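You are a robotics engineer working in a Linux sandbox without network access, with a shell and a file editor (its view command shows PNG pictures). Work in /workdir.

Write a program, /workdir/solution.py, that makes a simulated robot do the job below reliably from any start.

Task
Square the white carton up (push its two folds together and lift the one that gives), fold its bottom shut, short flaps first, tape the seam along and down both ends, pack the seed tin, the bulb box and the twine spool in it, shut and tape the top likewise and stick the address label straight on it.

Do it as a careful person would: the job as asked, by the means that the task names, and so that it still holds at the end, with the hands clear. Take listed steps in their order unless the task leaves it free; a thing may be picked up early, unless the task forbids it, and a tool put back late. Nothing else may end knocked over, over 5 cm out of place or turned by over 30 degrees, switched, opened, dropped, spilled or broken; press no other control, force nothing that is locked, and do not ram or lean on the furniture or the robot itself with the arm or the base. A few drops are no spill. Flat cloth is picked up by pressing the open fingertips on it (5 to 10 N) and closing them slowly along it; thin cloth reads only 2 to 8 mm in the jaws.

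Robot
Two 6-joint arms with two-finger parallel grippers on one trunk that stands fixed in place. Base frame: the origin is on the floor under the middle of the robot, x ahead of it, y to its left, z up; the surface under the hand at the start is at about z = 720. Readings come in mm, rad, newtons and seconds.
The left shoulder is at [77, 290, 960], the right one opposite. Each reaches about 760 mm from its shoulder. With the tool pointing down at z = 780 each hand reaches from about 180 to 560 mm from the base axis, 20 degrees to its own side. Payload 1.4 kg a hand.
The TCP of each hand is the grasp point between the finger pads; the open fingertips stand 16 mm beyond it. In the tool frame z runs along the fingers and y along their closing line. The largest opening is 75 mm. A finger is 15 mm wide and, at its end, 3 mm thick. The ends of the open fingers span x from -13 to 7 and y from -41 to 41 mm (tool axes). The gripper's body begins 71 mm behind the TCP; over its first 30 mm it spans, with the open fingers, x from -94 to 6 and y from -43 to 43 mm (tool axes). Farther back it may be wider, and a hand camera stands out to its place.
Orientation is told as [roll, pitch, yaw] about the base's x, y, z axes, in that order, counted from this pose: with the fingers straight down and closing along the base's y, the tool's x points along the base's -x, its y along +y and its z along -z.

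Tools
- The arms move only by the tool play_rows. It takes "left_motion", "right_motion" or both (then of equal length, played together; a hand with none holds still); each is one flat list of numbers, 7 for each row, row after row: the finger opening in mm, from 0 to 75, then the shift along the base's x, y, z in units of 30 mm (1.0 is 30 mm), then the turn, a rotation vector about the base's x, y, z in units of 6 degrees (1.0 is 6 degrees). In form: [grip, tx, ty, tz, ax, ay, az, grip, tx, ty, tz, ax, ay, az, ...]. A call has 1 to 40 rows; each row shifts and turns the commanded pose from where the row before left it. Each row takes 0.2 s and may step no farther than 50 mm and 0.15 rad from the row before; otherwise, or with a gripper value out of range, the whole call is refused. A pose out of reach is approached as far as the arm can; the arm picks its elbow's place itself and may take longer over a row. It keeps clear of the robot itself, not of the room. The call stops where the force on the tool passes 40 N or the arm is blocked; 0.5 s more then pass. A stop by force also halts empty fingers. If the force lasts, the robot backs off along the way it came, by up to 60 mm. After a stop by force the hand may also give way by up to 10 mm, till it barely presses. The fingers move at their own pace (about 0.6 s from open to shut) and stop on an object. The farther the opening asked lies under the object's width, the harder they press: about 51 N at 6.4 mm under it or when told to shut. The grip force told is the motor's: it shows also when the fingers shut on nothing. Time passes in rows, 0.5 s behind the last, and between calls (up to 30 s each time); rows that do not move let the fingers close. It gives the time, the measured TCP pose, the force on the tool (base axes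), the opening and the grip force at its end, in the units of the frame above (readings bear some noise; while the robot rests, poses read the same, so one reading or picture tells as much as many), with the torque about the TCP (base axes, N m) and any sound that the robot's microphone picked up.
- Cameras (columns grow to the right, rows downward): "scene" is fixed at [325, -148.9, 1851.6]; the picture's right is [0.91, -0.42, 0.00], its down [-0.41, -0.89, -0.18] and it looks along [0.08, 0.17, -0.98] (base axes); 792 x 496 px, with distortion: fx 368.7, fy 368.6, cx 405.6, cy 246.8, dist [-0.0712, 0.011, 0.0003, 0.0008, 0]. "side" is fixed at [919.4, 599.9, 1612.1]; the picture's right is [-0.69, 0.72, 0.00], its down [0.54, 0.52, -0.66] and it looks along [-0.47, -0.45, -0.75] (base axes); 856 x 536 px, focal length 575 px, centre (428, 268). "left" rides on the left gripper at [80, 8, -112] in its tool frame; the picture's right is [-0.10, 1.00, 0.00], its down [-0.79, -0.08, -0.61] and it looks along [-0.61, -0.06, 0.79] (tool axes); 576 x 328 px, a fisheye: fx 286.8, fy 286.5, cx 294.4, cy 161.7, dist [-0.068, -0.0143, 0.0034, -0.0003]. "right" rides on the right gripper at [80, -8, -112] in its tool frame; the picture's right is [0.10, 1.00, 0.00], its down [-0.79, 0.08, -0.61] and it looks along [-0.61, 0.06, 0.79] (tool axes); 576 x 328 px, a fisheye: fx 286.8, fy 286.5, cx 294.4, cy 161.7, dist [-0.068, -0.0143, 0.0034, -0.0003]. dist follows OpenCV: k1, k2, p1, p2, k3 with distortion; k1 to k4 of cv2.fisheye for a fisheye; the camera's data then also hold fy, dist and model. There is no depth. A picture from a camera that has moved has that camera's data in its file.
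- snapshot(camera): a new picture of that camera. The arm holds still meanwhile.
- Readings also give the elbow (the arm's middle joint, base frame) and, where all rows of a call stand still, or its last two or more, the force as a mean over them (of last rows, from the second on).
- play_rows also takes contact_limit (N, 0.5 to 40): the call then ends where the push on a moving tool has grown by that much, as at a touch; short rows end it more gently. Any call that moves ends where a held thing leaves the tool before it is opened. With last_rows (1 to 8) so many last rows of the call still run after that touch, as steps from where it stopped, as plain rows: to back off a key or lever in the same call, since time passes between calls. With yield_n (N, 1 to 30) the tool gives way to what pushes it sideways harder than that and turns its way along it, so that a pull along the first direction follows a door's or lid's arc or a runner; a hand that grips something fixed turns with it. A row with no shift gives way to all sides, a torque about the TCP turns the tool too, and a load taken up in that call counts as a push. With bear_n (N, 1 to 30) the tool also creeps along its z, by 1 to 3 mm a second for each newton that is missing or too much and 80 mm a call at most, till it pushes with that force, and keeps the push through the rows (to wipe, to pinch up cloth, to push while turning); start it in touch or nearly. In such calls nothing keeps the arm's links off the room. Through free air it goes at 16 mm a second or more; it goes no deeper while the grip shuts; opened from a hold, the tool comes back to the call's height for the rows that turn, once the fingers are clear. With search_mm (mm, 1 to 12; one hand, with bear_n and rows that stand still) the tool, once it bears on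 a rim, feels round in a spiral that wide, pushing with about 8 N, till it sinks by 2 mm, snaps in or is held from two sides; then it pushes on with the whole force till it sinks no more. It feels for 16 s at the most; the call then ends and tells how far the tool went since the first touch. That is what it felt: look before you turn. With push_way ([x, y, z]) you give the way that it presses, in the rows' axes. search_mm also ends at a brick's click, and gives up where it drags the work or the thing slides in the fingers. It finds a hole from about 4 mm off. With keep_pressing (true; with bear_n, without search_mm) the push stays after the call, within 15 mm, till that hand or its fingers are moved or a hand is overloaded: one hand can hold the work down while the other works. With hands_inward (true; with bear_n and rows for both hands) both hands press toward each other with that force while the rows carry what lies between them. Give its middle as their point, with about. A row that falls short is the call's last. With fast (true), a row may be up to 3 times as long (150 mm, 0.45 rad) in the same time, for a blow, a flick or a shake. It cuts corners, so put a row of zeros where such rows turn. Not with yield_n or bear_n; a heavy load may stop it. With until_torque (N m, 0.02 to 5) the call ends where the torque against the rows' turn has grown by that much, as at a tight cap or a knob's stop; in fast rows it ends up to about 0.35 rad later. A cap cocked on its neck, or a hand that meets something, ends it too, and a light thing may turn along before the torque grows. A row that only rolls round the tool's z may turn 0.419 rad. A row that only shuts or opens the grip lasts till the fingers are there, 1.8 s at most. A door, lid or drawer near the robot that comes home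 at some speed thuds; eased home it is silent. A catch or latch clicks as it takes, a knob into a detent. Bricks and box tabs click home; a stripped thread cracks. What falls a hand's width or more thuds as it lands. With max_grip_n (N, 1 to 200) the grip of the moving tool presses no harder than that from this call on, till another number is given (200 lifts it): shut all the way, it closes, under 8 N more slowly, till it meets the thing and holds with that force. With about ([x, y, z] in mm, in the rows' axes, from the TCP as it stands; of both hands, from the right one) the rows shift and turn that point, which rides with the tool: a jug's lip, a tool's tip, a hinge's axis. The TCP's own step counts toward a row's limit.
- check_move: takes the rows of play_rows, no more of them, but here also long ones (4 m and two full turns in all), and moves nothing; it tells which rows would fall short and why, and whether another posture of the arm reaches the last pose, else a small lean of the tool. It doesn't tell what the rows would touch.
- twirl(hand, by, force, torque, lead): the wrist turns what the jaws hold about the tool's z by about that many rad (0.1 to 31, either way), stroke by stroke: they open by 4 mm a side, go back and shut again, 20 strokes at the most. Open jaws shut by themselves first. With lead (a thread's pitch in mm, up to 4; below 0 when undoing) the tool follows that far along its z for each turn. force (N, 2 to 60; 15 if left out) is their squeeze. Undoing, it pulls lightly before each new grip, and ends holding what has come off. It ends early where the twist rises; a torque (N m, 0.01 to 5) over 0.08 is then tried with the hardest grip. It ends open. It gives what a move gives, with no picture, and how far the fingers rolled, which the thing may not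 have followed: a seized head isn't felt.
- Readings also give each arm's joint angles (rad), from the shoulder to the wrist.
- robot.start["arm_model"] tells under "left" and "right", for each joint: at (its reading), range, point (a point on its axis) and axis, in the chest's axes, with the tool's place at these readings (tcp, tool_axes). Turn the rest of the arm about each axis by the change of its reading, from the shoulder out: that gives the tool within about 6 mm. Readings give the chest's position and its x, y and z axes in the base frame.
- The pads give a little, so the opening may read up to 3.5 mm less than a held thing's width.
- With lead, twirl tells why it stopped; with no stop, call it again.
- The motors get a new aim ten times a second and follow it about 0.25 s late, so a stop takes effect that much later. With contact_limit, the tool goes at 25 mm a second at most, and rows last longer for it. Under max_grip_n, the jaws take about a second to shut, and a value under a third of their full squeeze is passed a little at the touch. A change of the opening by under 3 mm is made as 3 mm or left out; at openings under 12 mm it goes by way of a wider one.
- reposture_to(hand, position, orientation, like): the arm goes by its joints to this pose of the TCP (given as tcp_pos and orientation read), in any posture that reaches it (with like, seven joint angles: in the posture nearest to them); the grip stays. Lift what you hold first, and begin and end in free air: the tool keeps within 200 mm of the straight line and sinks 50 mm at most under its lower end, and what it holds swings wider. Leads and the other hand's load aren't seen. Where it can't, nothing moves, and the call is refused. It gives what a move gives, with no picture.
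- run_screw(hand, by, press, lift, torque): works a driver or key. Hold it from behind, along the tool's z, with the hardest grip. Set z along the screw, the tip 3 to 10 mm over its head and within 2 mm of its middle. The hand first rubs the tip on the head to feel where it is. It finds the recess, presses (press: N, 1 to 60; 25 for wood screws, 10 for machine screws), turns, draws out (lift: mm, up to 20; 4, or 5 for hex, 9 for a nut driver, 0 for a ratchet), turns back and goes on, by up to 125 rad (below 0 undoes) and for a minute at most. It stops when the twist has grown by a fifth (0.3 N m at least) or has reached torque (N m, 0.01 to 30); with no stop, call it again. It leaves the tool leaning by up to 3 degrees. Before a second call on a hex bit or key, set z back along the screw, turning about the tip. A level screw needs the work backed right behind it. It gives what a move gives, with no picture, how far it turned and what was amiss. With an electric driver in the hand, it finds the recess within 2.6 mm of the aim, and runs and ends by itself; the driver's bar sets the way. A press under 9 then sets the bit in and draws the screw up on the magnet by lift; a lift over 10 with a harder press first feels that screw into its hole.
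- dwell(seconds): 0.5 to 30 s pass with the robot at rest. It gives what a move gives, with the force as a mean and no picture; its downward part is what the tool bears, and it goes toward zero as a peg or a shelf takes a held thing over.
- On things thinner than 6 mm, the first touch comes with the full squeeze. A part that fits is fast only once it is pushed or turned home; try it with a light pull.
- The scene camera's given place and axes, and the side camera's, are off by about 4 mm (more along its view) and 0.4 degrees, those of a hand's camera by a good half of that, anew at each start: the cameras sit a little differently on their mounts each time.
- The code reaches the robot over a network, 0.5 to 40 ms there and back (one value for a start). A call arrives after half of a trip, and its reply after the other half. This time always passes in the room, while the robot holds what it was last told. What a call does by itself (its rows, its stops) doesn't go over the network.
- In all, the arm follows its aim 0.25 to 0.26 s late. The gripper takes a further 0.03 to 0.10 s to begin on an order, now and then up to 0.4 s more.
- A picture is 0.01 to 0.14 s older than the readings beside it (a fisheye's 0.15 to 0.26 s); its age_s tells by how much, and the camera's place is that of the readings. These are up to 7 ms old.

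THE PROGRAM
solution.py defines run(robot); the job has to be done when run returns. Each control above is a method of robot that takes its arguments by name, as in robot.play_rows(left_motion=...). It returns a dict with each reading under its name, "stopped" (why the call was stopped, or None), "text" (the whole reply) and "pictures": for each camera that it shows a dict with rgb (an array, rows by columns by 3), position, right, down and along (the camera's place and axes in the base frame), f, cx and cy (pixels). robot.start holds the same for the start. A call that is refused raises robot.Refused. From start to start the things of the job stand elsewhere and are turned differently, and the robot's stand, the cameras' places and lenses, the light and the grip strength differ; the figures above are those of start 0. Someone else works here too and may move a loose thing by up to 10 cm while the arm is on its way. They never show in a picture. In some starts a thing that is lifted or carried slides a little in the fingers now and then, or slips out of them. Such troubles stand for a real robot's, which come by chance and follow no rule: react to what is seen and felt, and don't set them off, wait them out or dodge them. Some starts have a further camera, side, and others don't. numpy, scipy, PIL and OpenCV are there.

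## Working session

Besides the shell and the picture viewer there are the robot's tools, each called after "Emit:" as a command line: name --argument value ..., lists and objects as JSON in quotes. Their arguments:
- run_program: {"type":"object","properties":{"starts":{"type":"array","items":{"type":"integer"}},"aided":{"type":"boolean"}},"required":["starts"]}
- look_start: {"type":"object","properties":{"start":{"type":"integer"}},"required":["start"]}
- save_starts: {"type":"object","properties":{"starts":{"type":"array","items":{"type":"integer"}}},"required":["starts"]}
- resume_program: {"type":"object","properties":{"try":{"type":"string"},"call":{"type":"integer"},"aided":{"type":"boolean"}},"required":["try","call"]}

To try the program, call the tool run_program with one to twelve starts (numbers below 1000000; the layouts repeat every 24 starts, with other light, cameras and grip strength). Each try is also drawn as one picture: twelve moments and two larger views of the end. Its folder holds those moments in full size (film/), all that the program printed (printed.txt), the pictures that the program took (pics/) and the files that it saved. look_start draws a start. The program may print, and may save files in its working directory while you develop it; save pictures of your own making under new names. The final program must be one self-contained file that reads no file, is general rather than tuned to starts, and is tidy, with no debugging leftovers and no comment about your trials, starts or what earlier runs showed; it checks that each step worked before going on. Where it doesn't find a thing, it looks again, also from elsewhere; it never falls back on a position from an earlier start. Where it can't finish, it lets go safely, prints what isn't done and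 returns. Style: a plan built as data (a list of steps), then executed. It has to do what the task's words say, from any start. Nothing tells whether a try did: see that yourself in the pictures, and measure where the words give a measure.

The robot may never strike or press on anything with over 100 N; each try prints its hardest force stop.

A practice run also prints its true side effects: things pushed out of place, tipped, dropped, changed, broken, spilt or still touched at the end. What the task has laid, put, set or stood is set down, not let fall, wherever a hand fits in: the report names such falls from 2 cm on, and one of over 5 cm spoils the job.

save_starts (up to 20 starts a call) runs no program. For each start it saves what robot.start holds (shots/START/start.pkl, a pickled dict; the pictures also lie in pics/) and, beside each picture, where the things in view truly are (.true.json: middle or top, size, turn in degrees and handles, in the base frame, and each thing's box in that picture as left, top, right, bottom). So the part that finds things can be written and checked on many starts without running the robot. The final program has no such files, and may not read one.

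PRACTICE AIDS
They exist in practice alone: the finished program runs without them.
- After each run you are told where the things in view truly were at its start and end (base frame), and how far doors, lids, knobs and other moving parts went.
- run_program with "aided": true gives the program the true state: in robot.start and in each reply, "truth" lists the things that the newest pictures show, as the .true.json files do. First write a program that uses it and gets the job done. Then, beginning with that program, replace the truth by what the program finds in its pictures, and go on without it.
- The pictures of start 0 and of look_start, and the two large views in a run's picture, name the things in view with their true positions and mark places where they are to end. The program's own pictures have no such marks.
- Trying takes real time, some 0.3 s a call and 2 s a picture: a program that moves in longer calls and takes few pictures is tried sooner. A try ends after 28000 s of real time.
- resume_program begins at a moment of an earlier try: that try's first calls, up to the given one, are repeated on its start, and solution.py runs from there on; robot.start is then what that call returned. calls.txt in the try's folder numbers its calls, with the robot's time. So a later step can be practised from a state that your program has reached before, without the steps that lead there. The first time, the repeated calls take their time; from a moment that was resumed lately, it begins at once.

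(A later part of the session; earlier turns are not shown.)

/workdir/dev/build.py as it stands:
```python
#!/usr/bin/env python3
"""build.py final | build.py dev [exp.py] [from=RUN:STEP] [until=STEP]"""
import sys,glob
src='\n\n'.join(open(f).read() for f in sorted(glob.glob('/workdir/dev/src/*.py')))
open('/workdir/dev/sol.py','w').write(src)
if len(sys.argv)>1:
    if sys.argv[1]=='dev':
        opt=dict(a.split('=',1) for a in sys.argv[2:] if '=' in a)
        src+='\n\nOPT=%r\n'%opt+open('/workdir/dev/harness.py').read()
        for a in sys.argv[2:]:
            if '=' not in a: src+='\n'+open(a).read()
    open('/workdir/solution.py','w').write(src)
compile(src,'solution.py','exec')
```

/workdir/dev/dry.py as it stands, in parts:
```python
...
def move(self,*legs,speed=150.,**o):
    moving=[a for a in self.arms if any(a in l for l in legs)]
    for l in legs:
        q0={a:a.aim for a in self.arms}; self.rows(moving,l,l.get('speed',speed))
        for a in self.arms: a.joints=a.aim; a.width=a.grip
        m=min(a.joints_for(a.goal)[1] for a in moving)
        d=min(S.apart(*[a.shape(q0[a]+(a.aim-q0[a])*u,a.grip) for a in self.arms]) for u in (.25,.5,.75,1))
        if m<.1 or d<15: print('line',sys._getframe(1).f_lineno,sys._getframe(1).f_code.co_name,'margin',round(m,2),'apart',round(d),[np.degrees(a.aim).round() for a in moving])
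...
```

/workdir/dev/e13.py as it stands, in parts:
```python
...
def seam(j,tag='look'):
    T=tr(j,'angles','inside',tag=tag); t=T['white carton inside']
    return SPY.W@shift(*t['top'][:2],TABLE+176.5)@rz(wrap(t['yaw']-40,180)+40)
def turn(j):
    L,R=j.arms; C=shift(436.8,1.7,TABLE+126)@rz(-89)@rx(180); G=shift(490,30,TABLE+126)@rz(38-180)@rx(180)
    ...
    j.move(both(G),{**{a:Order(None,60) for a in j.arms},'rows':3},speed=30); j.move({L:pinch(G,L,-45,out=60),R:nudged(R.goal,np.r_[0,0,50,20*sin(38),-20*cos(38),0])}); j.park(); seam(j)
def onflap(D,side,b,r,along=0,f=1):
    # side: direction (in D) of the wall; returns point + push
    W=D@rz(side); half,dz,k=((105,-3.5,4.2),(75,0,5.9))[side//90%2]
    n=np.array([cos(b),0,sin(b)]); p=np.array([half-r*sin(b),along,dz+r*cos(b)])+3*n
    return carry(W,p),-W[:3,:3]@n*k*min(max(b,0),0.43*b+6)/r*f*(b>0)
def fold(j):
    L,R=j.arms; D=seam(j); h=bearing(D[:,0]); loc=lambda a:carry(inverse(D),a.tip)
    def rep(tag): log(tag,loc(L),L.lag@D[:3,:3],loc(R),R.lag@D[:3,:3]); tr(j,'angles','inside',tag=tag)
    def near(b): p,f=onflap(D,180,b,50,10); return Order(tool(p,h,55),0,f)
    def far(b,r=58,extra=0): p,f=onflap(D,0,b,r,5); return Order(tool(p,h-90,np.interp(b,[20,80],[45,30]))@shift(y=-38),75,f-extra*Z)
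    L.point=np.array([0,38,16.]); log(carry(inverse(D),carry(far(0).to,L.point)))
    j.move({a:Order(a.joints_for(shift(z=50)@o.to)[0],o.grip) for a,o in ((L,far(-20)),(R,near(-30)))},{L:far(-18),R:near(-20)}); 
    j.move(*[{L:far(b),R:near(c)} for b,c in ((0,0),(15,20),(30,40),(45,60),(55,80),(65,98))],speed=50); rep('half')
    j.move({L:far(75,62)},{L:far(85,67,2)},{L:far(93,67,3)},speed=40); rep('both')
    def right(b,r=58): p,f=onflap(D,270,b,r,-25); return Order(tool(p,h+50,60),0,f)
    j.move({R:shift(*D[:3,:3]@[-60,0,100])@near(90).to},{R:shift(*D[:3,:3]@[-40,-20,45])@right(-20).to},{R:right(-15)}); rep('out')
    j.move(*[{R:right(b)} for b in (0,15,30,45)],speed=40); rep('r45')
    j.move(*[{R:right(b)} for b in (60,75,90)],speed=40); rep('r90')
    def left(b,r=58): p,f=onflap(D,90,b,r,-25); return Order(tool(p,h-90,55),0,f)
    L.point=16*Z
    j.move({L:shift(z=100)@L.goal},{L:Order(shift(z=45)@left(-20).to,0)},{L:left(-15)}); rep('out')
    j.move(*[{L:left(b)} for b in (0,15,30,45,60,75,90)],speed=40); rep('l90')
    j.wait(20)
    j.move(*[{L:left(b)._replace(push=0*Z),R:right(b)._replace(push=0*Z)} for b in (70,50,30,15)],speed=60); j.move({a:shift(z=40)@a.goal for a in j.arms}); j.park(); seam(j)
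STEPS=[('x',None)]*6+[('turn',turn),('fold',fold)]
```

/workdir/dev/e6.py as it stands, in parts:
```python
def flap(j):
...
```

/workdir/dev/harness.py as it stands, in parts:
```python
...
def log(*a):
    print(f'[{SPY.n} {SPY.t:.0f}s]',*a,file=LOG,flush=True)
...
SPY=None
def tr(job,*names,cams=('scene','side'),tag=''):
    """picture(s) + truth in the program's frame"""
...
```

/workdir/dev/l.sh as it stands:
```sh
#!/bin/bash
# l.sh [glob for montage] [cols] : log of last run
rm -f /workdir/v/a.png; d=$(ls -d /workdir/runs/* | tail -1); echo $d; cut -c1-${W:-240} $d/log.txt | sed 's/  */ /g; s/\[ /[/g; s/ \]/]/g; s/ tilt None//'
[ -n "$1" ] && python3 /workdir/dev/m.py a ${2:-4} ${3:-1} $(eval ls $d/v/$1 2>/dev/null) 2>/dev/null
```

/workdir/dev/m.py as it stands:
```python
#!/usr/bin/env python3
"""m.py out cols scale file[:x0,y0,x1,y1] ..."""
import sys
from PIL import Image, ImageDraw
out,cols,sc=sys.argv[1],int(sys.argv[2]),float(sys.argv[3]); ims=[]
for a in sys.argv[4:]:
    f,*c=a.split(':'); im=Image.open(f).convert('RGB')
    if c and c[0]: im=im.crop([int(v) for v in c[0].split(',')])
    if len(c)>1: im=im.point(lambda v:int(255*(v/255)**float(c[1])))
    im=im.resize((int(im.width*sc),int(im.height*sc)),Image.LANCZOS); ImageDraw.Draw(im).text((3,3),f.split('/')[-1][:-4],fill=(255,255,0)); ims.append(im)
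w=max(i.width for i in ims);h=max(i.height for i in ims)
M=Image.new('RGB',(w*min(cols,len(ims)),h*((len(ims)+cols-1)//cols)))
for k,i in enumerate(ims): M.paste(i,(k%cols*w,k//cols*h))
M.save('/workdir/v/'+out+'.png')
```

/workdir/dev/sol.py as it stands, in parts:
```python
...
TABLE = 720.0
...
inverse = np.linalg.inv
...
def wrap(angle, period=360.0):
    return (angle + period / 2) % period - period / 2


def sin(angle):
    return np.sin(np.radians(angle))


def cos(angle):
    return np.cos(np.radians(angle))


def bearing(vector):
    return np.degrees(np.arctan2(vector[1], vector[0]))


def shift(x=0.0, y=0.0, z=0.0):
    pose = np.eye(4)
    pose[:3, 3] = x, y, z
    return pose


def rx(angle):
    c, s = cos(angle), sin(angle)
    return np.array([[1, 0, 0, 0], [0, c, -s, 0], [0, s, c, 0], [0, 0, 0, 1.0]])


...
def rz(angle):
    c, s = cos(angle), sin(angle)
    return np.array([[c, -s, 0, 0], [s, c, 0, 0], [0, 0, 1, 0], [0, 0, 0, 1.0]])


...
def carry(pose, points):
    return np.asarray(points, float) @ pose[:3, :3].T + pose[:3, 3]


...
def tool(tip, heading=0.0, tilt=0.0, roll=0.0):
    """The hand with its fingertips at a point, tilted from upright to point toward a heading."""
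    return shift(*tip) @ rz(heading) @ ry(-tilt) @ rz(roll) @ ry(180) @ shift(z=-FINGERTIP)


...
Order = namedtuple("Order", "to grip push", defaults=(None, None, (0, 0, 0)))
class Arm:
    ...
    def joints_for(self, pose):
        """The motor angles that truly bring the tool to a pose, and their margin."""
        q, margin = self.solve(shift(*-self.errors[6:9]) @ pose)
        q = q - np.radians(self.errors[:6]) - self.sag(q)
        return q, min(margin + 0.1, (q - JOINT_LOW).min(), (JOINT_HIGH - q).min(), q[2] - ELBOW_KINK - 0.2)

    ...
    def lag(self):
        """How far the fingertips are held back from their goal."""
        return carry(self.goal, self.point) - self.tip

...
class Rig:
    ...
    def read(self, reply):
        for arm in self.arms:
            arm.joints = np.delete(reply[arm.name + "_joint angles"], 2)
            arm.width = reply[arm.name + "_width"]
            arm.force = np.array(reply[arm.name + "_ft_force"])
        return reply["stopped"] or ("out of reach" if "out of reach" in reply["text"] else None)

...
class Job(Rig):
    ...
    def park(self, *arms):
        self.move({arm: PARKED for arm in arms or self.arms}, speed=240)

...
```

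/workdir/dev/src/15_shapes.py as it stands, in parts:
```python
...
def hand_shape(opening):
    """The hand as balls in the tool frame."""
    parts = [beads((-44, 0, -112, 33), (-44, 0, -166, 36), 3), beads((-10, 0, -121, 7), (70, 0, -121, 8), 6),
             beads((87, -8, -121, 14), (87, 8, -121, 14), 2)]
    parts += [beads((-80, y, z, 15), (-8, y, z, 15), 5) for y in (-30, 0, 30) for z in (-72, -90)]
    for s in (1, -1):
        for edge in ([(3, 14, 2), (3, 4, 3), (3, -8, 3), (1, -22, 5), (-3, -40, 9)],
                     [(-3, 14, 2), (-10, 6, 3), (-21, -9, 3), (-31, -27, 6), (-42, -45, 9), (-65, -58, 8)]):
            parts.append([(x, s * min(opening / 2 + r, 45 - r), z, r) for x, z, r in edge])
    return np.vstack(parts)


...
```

```bash
cd /workdir; dev/l.sh '01*' 2 1 | sed 's/yaw None//g'
```

```text
/workdir/runs/057_start9
[124 200s] == step 7 fold
[126 200s] #0 look | inside [498.9 27.2 891.] yaw -139.0 
[126 200s] [108. 5. 54.5]
[128 207s] at [122.4 9.8 47.6] [-129. -8.9 35.5] [3.5 -3.9 0.2] [-0.8 -1.1 2.4]
[129 207s] #1 at bw=92.7 ft=1.2 lw=87.3 rb=1.3 rw=87.3 | right wall [414.8 -43.7 846.]  | back wall [543.8 -34.8 846.]  tilt None 
[130 209s] h-8 [119.8 5. 52.5] [-118.4 -10.9 43.2] [4.2 -5.9 2.2] [-4.6 -0.1 -1.2]
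[131 209s] #2 h-8 bw=92.7 ft=1.2 lw=87.3 rb=1.3 rw=87.3 | right wall [414.8 -43.7 846.]  | back wall [543.8 -34.8 846.]  tilt None 
[132 210s] h-4 [114.6 5.4 52.6] [-114.6 -11.1 43.] [5.1 -6.4 1.8] [-4.5 0. -2.1]
[133 210s] #3 h-4 bw=93 ft=1.2 lw=87 rb=1.3 rw=87 | right wall [415.8 -43.7 846.]  | back wall [543.8 -34.8 846.]  tilt None 
[134 211s] h0 [113.1 5.5 52.5] [-111.4 -9.8 41.7] [5. -6.6 1.3] [-5.7 0.8 -1.5]
[135 211s] #4 h0 bw=94.8 ft=1.2 lw=85.2 rb=1.3 rw=85.2 | right wall [421.8 -46.7 846.]  | back wall [547.8 -34.8 846.]  tilt None 
[136 212s] h3 [111.4 6.2 52.7] [-108.7 -10.7 41.9] [5.2 -6.4 1.6] [-6.2 0.2 -1.7]
[137 212s] #5 h3 bw=94.8 ft=1.2 lb=1.8 lw=85.2 rb=1.8 rw=85.2 | right wall [424.8 -47.7 846.]  | back wall [550.8 -33.8 846.]  tilt None 
[138 214s] h6 [111.3 7.4 53.] [-105.5 -10.8 41.9] [5.9 -5.8 0.5] [-4.6 0.3 -2.4]
[139 214s] #6 h6 bw=95.6 ft=1.2 lb=3 lw=84.4 rb=3 rw=84.4 | right wall [431.8 -52.7 846.]  | back wall [555.8 -33.8 846.]  tilt None 
[140 215s] h9 [110. 7.9 53.] [-102.3 -11.7 40.3] [5.1 -4.7 -0.6] [-6.9 0.7 -0.2]
[141 215s] #7 h9 bw=99.1 ft=1.2 lb=4.6 lw=80.9 rb=5 rw=80.9 | right wall [440.8 -60.7 846.]  | back wall [559.8 -37.8 846.]  tilt None 
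[142 216s] h12 [103.6 7.4 52.9] [-99.1 -12.1 38.4] [5.9 -5.4 1.5] [-7. -0.8 -1.4]
[143 216s] #8 h12 bw=108.9 ft=1.2 lb=4.8 lw=71.1 rb=5 rw=71.1 | right wall [468.7 -86.8 846.]  | back wall [573.8 -51.9 846.]  tilt None 
[144 217s] h15 [99.4 6.5 53.1] [-94.8 -11.3 39.7] [5.9 -5.9 2.1] [-6.6 0. -0.6]
[145 217s] #9 h15 bw=115.2 ft=1 lb=4.8 lw=64.8 rb=4.9 rw=64.8 | right wall [481.7 -98.8 846.]  | back wall [577.8 -60.9 846.]  tilt None 
[146 218s] h18 [98.5 7.1 53.9] [-92.7 -11.5 36.9] [6.4 -4.6 2.] [-8. -0.1 -1.1]
[147 218s] #10 h18 bw=117.1 fb=-0.8 ft=0.8 lb=4.1 lw=62.9 rb=2.7 rw=62.9 | right wall [483.7 -100.8 846.]  | back wall [576.8 -61.9 846.]  tilt None 
[149 218s] #11 
[149 218s] == end 8
```

```bash
cd /workdir
python3 - <<'EOF'
s=open('dev/e13.py').read()
s=s.replace("""    return SPY.W@shift(*t['top'][:2],TABLE+176.5)@rz(wrap(t['yaw']-40,180)+40)
""","""    w=[t['now'] for n,t in T.items() if n.endswith(('left wall','right wall'))][0]
    return SPY.W@shift(*t['top'][:2],TABLE+176.5)@rz(t['yaw'])@shift(77*cos(w))@rz(180)
""").replace("((105,-3.5,4.2),(75,0,5.9))","((106.5,-3.5,4.2),(77,0,5.9))")
s=s.replace("def fold(j):","""def brace(j):
    L,R=j.arms; D=seam(j); h=bearing(D[:,0]); loc=lambda a:carry(inverse(D),a.tip)
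    def rep(tag): log(tag,loc(L),L.lag@D[:3,:3],loc(R),R.lag@D[:3,:3]); tr(j,'angles','inside',tag=tag,cams=('scene',))
    def near(b): p,f=onflap(D,180,b,55,0); return Order(tool(p,h,55),0,f)
    G=lambda out=0:D@shift(55,77)@rx(-5)@shift(z=48)@tool((0,0,0),0,15)@shift(z=-out)
    j.move({L:Order(L.joints_for(G(50))[0],40),R:Order(R.joints_for(shift(z=50)@near(-30).to)[0],0)},{L:G(),R:near(-20),'speed':50})
    j.move({L:Order(None,0),'rows':6},max_grip_n=25); rep('grip')
    for bs in ((0,15),(30,45),(60,80,100,115)): j.move(*[{R:near(b),L:Order(G(),push=-near(b).push*[1,1,0])} for b in bs],speed=50); rep('n')
    j.move(*[{R:near(b).to,L:G()} for b in (90,60,30)],{L:Order(None,40),'rows':3},{L:G(50),R:shift(z=40)@near(0).to}); j.park()
def fold(j):""").replace("('turn',turn),","('turn',turn),('brace',brace),")
open('dev/e13.py','w').write(s)
s=open('dev/src/15_shapes.py').read()
s=s.replace("""[(-3, 14, 2), (-10, 6, 3), (-21, -9, 3), (-31, -27, 6), (-42, -45, 9), (-65, -58, 8)]):
            parts.append([(x, s * min(opening / 2 + r, 45 - r), z, r) for x, z, r in edge])""","""[(-3, 14, 2), (-10, 6, 3), (-21, -9, 3), (-31, -27, 6), (-42, -45, 9), (-60, -56, 12)]):
            parts.append([(x, s * (opening / 2 + r), z, r) for x, z, r in edge])""").replace("(-3, -40, 9)],","(-3, -40, 9), (-6, -56, 12)],")
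open('dev/src/15_shapes.py','w').write(s)
EOF
python3 dev/build.py dev dev/e13.py from=055_start9:7; python3 dev/dry.py 'seam=lambda *a,**k: shift(496,25,TABLE+176.5)@rz(41)'
```

```text
line 768 brace margin 0.01 apart 74 [array([ 23.,  41.,  42.,  88., 101.,  65.]), array([ 32., -12., 125.,   8.,  81.,  -3.])]
line 771 brace margin 0.01 apart 42 [array([ 23.,  41.,  42.,  88., 101.,  65.]), array([ 33.,  -5., 120.,   7.,  81.,  -3.])]
line 780 fold margin 0.77 apart 10 [array([ 29.,  38.,  70.,  44.,  80., -16.])]
line 780 fold margin 0.8 apart 11 [array([ 30.,  38.,  72.,  42.,  80., -16.])]
line 784 fold margin 0.53 apart 10 [array([ 18.,  36.,  79.,  35.,  32., -56.])]
line 784 fold margin 0.53 apart 6 [array([ 19.,  35.,  82.,  30.,  33., -55.])]
line 784 fold margin 0.54 apart 2 [array([ 19.,  36.,  85.,  27.,  33., -54.])]
line 787 fold margin 0.34 apart 1 [array([ 30.,  41.,  45.,  67.,  80., -16.])]
[]
```

```bash
cd /workdir; sed -i 's/D@shift(55,77)@rx(-5)@shift(z=48)@tool((0,0,0),0,15)/D@shift(55,77)@rx(-9)@shift(z=48)@tool((0,0,0),0,20)/' dev/e13.py
python3 dev/build.py dev dev/e13.py from=055_start9:7; python3 dev/dry.py 'seam=lambda *a,**k: shift(496,25,TABLE+176.5)@rz(41)'
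```

```text
line 780 fold margin 0.77 apart 10 [array([ 29.,  38.,  70.,  44.,  80., -16.])]
line 780 fold margin 0.8 apart 11 [array([ 30.,  38.,  72.,  42.,  80., -16.])]
line 784 fold margin 0.53 apart 10 [array([ 18.,  36.,  79.,  35.,  32., -56.])]
line 784 fold margin 0.53 apart 6 [array([ 19.,  35.,  82.,  30.,  33., -55.])]
line 784 fold margin 0.54 apart 2 [array([ 19.,  36.,  85.,  27.,  33., -54.])]
line 787 fold margin 0.34 apart 1 [array([ 30.,  41.,  45.,  67.,  80., -16.])]
[]
```

Emit:
resume_program --try "055_start9" --call 124 --aided true

```text
start 9: the program ran to its end; ended at 201 s after 2 calls; force stops 0; side effects: none; picture: runs/058_start9/film.png
truly, at the start (base frame, mm): white carton middle [463.0, 48.0, 722.0], turned -80.0 degrees; seed tin middle [467.0, -377.0, 734.0], turned -94.0 degrees; white carton inside top [419.0, 40.0, 798.0], turned -80.0 degrees; bulb box middle [556.0, -482.0, 740.0], turned -179.0 degrees; twine spool middle [499.0, 547.0, 740.0], turned 79.0 degrees; address label middle [635.0, -251.0, 795.0], turned -99.0 degrees; red tape gun middle [598.0, 292.0, 749.0], turned 7.0 degrees
truly, at the end (base frame, mm): white carton middle [455.0, 85.0, 846.0], turned -139.0 degrees; seed tin middle [467.0, -377.0, 734.0], turned -94.0 degrees; white carton inside top [505.0, 26.0, 891.0], turned -139.0 degrees; bulb box middle [556.0, -482.0, 740.0], turned -179.0 degrees; twine spool middle [499.0, 547.0, 740.0], turned 79.0 degrees; address label middle [635.0, -251.0, 795.0], turned -99.0 degrees
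EXC
```

```bash
cd /workdir; dev/l.sh '*scene*' 7 .5
```

```text
/workdir/runs/058_start9
[124 200s] == step 7 brace
[126 200s] #0 look | inside [498.9 27.2 891.] yaw -139.0 
[126 200s] EXC ['File "solution.py", line 764, in brace', 'L,R=j.arms; D=seam(j); h=bearing(D[:,0]); loc=lambda a:carry(inverse(D),a.tip)', 'File "solution.py", line 746, in seam', "w=[t['now'] for n,t in T.items() if n.endswith(('left wall
```

View /workdir/v/a.png

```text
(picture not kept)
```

```bash
cd /workdir; sed -i "s/w=\[t\['now'\] for n,t in T.items() if n.endswith(('left wall','right wall'))\]\[0\]/w=([t['now'] for n,t in T.items() if n.endswith(('left wall','right wall'))]+[87.5])[0]/" dev/e13.py
python3 dev/build.py dev dev/e13.py from=055_start9:7; grep -n "87.5" dev/e13.py | cut -c1-80
```

```text
6:    w=([t['now'] for n,t in T.items() if n.endswith(('left wall','right wall')
```

Emit:
resume_program --try "055_start9" --call 124 --aided true

```text
start 9: the program ran to its end; ended at 235 s after 22 calls; force stops 0; side effects: gc carton right is still touched; gc carton left bottom is still touched; gc carton front bottom is still touched; picture: runs/059_start9/film.png
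truly, at the start (base frame, mm): white carton middle [463.0, 48.0, 722.0], turned -80.0 degrees; seed tin middle [467.0, -377.0, 734.0], turned -94.0 degrees; white carton inside top [419.0, 40.0, 798.0], turned -80.0 degrees; bulb box middle [556.0, -482.0, 740.0], turned -179.0 degrees; twine spool middle [499.0, 547.0, 740.0], turned 79.0 degrees; address label middle [635.0, -251.0, 795.0], turned -99.0 degrees; red tape gun middle [598.0, 292.0, 749.0], turned 7.0 degrees
truly, at the end (base frame, mm): white carton middle [520.0, 99.0, 846.0], turned -110.0 degrees; seed tin middle [467.0, -377.0, 734.0], turned -94.0 degrees; white carton inside top [592.0, 73.0, 891.0], turned -110.0 degrees; bulb box middle [556.0, -482.0, 740.0], turned -179.0 degrees; twine spool middle [499.0, 547.0, 740.0], turned 79.0 degrees; address label middle [635.0, -251.0, 795.0], turned -99.0 degrees; white carton left bottom flap middle [598.0, 132.0, 927.0], turned to 27.5 degrees (shut 90.0, open 0.0); white carton front bottom flap middle [513.0, 102.0, 934.0], turned to -11.4 degrees (shut 90.0, open 0.0); white carton right bottom flap middle [536.0, -56.0, 931.0], turned to 1.4 degrees (shut 90.0, open 0.0); white carton right wall middle [536.0, -56.0, 846.0], turned to 63.1 degrees (shut 90.0, open 0.0); white carton left wall middle [610.0, 144.0, 846.0], turned to 63.1 degrees (shut 90.0, open 0.0); white carton back bottom flap middle [626.0, -11.0, 935.0], turned to 0.4 degrees (shut 90.0, open 0.0); white carton right top flap middle [536.0, -56.0, 761.0], turned to -0.0 degrees (shut 90.0, open 0.0); white carton back wall middle [626.0, -12.0, 846.0], turned to 116.9 degrees (shut 90.0, open 0.0); white carton front top flap middle [517.0, 100.0, 758.0], turned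 to -5.6 degrees (shut 90.0, open 0.0); white carton left top flap middle [610.0, 144.0, 761.0], turned to 0.0 degrees (shut 90.0, open 0.0)
truly, parts that move: white carton right bottom flap turns from 90 (shut) to 0 (open) degrees: 1.3 at the start, 1.2 to 4.2 on the way, 1.4 at the end; white carton front bottom flap turns from 90 (shut) to 0 (open) degrees: 0.2 at the start, -11.4 to 0.2 on the way, -11.4 at the end; white carton left bottom flap turns from 90 (shut) to 0 (open) degrees: -0.2 at the start, -0.2 to 27.5 on the way, 27.5 at the end; white carton right wall turns from 90 (shut) to 0 (open) degrees: 87.3 at the start, 63.1 to 110.6 on the way, 63.1 at the end; white carton left wall turns from 90 (shut) to 0 (open) degrees: 87.3 at the start, 63.1 to 110.6 on the way, 63.1 at the end; white carton back bottom flap turns from 90 (shut) to 0 (open) degrees: 0.4 at the start, 0.4 to 0.4 on the way, 0.4 at the end; white carton back wall turns from 90 (shut) to 0 (open) degrees: 92.7 at the start, 69.4 to 116.9 on the way, 116.9 at the end; white carton right top flap turns from 90 (shut) to 0 (open) degrees: 0 at the start, 0 to 0 on the way, -0 at the end
EXC
```

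```bash
cd /workdir; dev/l.sh '*scene*' 7 .5
```

```text
/workdir/runs/059_start9
[124 200s] == step 7 brace
[126 200s] #0 look | inside [498.9 27.2 891.] yaw -139.0 
[128 210s] grip [53.5 82.8 45.3] [1.5 1.6 2.1] [-127.6 0.2 45.5] [-0.6 -0.2 1.5]
[129 210s] #1 grip bw=97.2 fb=-2.2 ft=0.7 lw=82.8 rb=1.3 rw=82.8 | inside [499.8 25.2 900.] yaw -139.0 
[130 212s] n [53. 82.7 45.3] [2. 1.8 2.2] [-95.7 -2. 49.1] [0.4 2. 1.2]
[131 212s] #2 n bw=82.1 fb=-2.2 ft=0.7 lw=97.9 rb=2 rw=97.9 | inside [500.8 25.2 900.] yaw -139.0 
[132 213s] n [52.6 82.4 45.3] [2.4 2.1 2.1] [-78.6 -4.1 24.7] [8.8 4.1 12.6]
[133 213s] #3 n bt=1.4 bw=69.4 fb=-2.2 ft=0.7 lw=110.6 rb=2.2 rw=110.6 | inside [500.8 25.2 900.] yaw -139.0 
[134 216s] n [59.8 84.8 45.6] [-4.8 -0.4 1.9] [-85.9 -0.7 -60.1] [30.4 0.7 36.]
[135 216s] #4 n bt=1.3 bw=70 fb=-3 ft=2 lw=110 rb=4.2 rw=110 | inside [504.9 31.2 899.] yaw -139.0 
[137 224s] == step 8 fold
[139 224s] #5 look | inside [524.9 54.2 891.] yaw -133.0 
[139 224s] [109.5 5. 54.5]
[141 233s] half [100.9 11.4 42.3] [-45.6 -6.4 -18.5] [-76.9 -17.5 -14.1] [20.2 7.6 6.5]
[143 233s] #6 half bt=3.8 bw=116.6 fb=-10.5 ft=-3.8 lb=26 lw=63.4 rb=1.4 rw=63.4 | inside [583.9 74.1 891.] yaw -110.0 
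[144 235s] both [103.5 6.1 34.5] [-64.1 -1.2 -38.4] [-74.7 -20.1 -14.5] [18. 10.1 6.9]
[146 235s] #7 both bt=5.5 bw=116.9 fb=-11.4 ft=-5.6 lb=27.5 lw=63.1 rb=1.4 rw=63.1 | inside [585.9 74.1 891.] yaw -110.0 
[146 235s] EXC ['File "solution.py", line 383, in follow', 'path = np.array([self.aim] + self.leg(self.aim, self.aim if order.to is None else order.to, count))', 'File "solution.py", line 371, in leg', 'raise Failed(f"the {self.name} hand c
```

View /workdir/v/a.png

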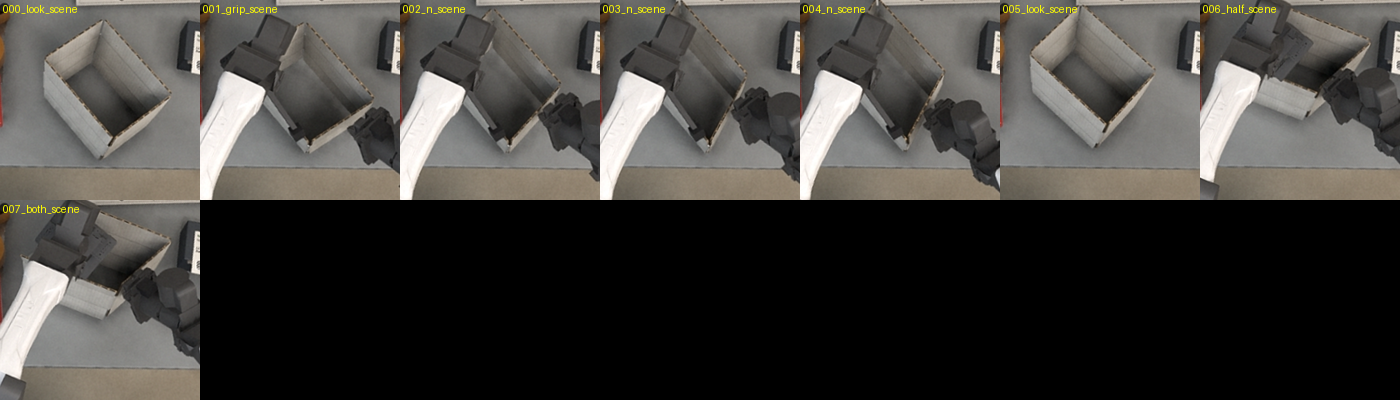

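```bash
cd /workdir
python3 - <<'EOF'
s=open('dev/e13.py').read()
s=s[:s.index('def onflap')]+'''def onflap(D,side,b,r,along=0,rest=0):
    W=D@rz(side); half,dz,M=((106.5,-3.5,230),(77,0,320))[side//90%2]
    n=np.array([cos(b),0,sin(b)]); p=np.array([half-r*sin(b),along,dz+r*cos(b)])+3*n
    return carry(W,p),-W[:3,:3]@n*M/r*np.clip((b-rest)/(12+.75*rest),0,1)
def reporter(j,D):
    def rep(tag,cams=('scene',)): log(tag,*[x for a in j.arms for x in (carry(inverse(D),a.tip),a.lag@D[:3,:3])]); return tr(j,'angles','inside',tag=tag,cams=cams)
    return rep
def brace(j):
    L,R=j.arms; D=seam(j); h=bearing(D[:,0]); rep=reporter(j,D)
    G=lambda out=0:D@shift(-25,-77,45)@tool((0,0,0),0,50)@shift(z=-out)
    def push(side,b,y,rest=0): p,f=onflap(D,side,b,60,y*cos(side),rest); return Order(tool(p,h-90,np.interp(y,[-55,0,35],[52,35,22]) if b>20 else 52),0,f)
    both=lambda o:{L:o,R:Order(G(),push=-o.push*[.7,.7,0])}
    j.move({R:Order(R.joints_for(shift(z=60)@G())[0],40),L:Order(L.joints_for(shift(z=45)@push(0,-25,-55).to)[0],0)},{R:G(),L:push(0,-18,-55),'speed':50})
    j.move({R:Order(None,0),'rows':6},max_grip_n=25); rep('grip')
    for bs in (((0,-55),(12,-55),(25,-55)),((45,-45),(65,-30),(85,-15),(110,-15))): j.move(*[both(push(0,*b)) for b in bs],speed=50); rep('far')
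    j.move(*[both(push(0,b,-15,110)) for b in (80,50)],{L:shift(z=70)@push(0,50,-15).to},{L:shift(z=45)@push(180,-25,25).to},{L:push(180,-18,25)})
    for bs in (((0,25),(12,25),(25,20)),((45,15),(65,10),(85,10),(110,10))): j.move(*[both(push(180,*b)) for b in bs],speed=50); rep('near')
    j.move(*[both(push(180,b,10,110)) for b in (80,50)],{L:shift(z=70)@push(180,50,10).to},{R:Order(None,40),'rows':3},{R:shift(z=60)@G()}); j.park()
def fold(j):
    L,R=j.arms; D=seam(j); h=bearing(D[:,0]); rep=reporter(j,D)
    def near(b): p,f=onflap(D,180,b,45,25,55); return Order(tool(p,h+10,58),0,f)
    def far(b,r=58,extra=0): p,f=onflap(D,0,b,r,10,55); return Order(tool(p,h-90,30)@shift(y=-39),75,f-extra*Z)
    L.point=np.array([0,39,16.])
    j.move({a:Order(a.joints_for(shift(z=60)@o.to)[0],o.grip) for a,o in ((L,far(45)),(R,near(35)))},{L:far(45),R:near(40)})
    j.move(*[{L:far(b),R:near(c)} for b,c in ((50,60),(55,80),(62,98))],speed=50); rep('half')
    j.move({L:far(75,62)},{L:far(85,67)},{L:far(94,67)},speed=40); rep('both'); L.point=16*Z
    def G(b,out=0): return D@shift(-70,-77)@rx(-b)@shift(z=40)@tool((0,0,0),0,80)@shift(z=-out)
    j.move({L:far(94,67,3.5),R:near(70).to},{R:shift(*D[:3,:3]@[-90,0,30])@near(70).to},{R:Order(G(0,60),30)},{R:G(0),'speed':50}); j.move({R:Order(None,0),'rows':6},max_grip_n=40); rep('grip')
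    for bs in ((15,30),(50,70)): j.move(*[{R:Order(G(b),push=-1*Z)} for b in bs],speed=60); rep('roll',('scene','side'))
    def left(b,r=60,rest=0): p,f=onflap(D,90,b,r,0,rest); return Order(tool(p,h-90,55),0,f)
    j.move({L:shift(z=110)@L.goal},{L:Order(shift(z=50)@left(-20).to,0)},{L:left(-15)}); rep('out')
    for bs in ((0,12,30),(45,60,75,90)): j.move(*[{L:left(b),R:Order(G(65),push=-left(b).push*[.6,.6,0])} for b in bs],speed=40); rep('left')
    j.move(*[{L:left(b).to} for b in (70,50,25)],{L:shift(z=60)@left(25).to},{R:G(50)},{R:G(36)},{R:Order(None,20),'rows':3},{R:G(36,70)},speed=80); j.park(); seam(j)
STEPS=[('x',None)]*6+[('turn',turn),('brace',brace),('fold',fold)]
'''
open('dev/e15.py','w').write(s)
EOF
python3 dev/build.py dev dev/e15.py from=055_start9:7; python3 dev/dry.py 'seam=lambda *a,**k: shift(496,25,TABLE+176.5)@rz(41)'
```

```text
line 774 brace margin 0.63 apart 7 [array([40., 31., 71., 52., 85., -8.]), array([24., 21., 97., 10., 75., -9.])]
line 774 brace margin 0.71 apart 6 [array([37., 31., 74., 47., 84., -9.]), array([24., 21., 97., 10., 75., -9.])]
line 774 brace margin 0.81 apart 5 [array([ 36.,  31.,  77.,  42.,  83., -11.]), array([24., 21., 97., 10., 75., -9.])]
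line 774 brace margin 0.88 apart 4 [array([ 35.,  32.,  80.,  38.,  82., -11.]), array([24., 21., 97., 10., 75., -9.])]
line 774 brace margin 0.97 apart 5 [array([ 35.,  33.,  84.,  32.,  82., -11.]), array([24., 21., 97., 10., 75., -9.])]
line 775 brace margin 0.86 apart 4 [array([ 35.,  32.,  80.,  39.,  82., -11.]), array([24., 21., 97., 10., 75., -9.])]
line 775 brace margin 0.77 apart 5 [array([ 37.,  30.,  76.,  44.,  83., -10.]), array([24., 21., 97., 10., 75., -9.])]
line 775 brace margin 0.48 apart 3 [array([ 37.,  32.,  58.,  61.,  83., -10.]), array([24., 21., 97., 10., 75., -9.])]
line 775 brace margin 0.48 apart 5 [array([ 37.,  32.,  58.,  61.,  83., -10.]), array([24., 19., 86., 23., 75., -9.])]
line 786 fold margin -0.03 apart 45 [array([ 39.,  31., 149., -90.,  95., -68.])]
line 789 fold margin 0.04 apart 127 [array([ 21.,   4., 118.,   7.,  67., -16.]), array([ 38.,  28., 149., -86.,  94., -63.])]
line 789 fold margin 0.04 apart 123 [array([ 22.,   7., 116.,   6.,  68., -15.]), array([ 38.,  28., 149., -86.,  94., -63.])]
line 789 fold margin 0.04 apart 111 [array([ 24.,  11., 113.,   5.,  69., -14.]), array([ 38.,  28., 149., -86.,  94., -63.])]
line 789 fold margin 0.04 apart 100 [array([ 24.,  14., 111.,   4.,  69., -14.]), array([ 38.,  28., 149., -86.,  94., -63.])]
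line 789 fold margin 0.04 apart 91 [array([ 25.,  16., 110.,   1.,  70., -13.]), array([ 38.,  28., 149., -86.,  94., -63.])]
line 789 fold margin 0.04 apart 85 [array([ 25.,  19., 111.,  -1.,  70., -13.]), array([ 38.,  28., 149., -86.,  94., -63.])]
line 789 fold margin 0.04 apart 83 [array([ 26.,  21., 112.,  -5.,  70., -13.]), array([ 38.,  28., 149., -86.,  94., -63.])]
line 790 fold margin 0.04 apart 84 [array([ 25.,  18., 110.,  -0.,  70., -13.]), array([ 38.,  28., 149., -86.,  94., -63.])]
line 790 fold margin 0.04 apart 89 [array([ 25.,  15., 111.,   3.,  70., -14.]), array([ 38.,  28., 149., -86.,  94., -63.])]
line 790 fold margin 0.04 apart 101 [array([ 23.,  10., 113.,   6.,  69., -15.]), array([ 38.,  28., 149., -86.,  94., -63.])]
line 790 fold margin 0.04 apart 118 [array([ 23.,   6., 103.,  19.,  69., -15.]), array([ 38.,  28., 149., -86.,  94., -63.])]
[]
```

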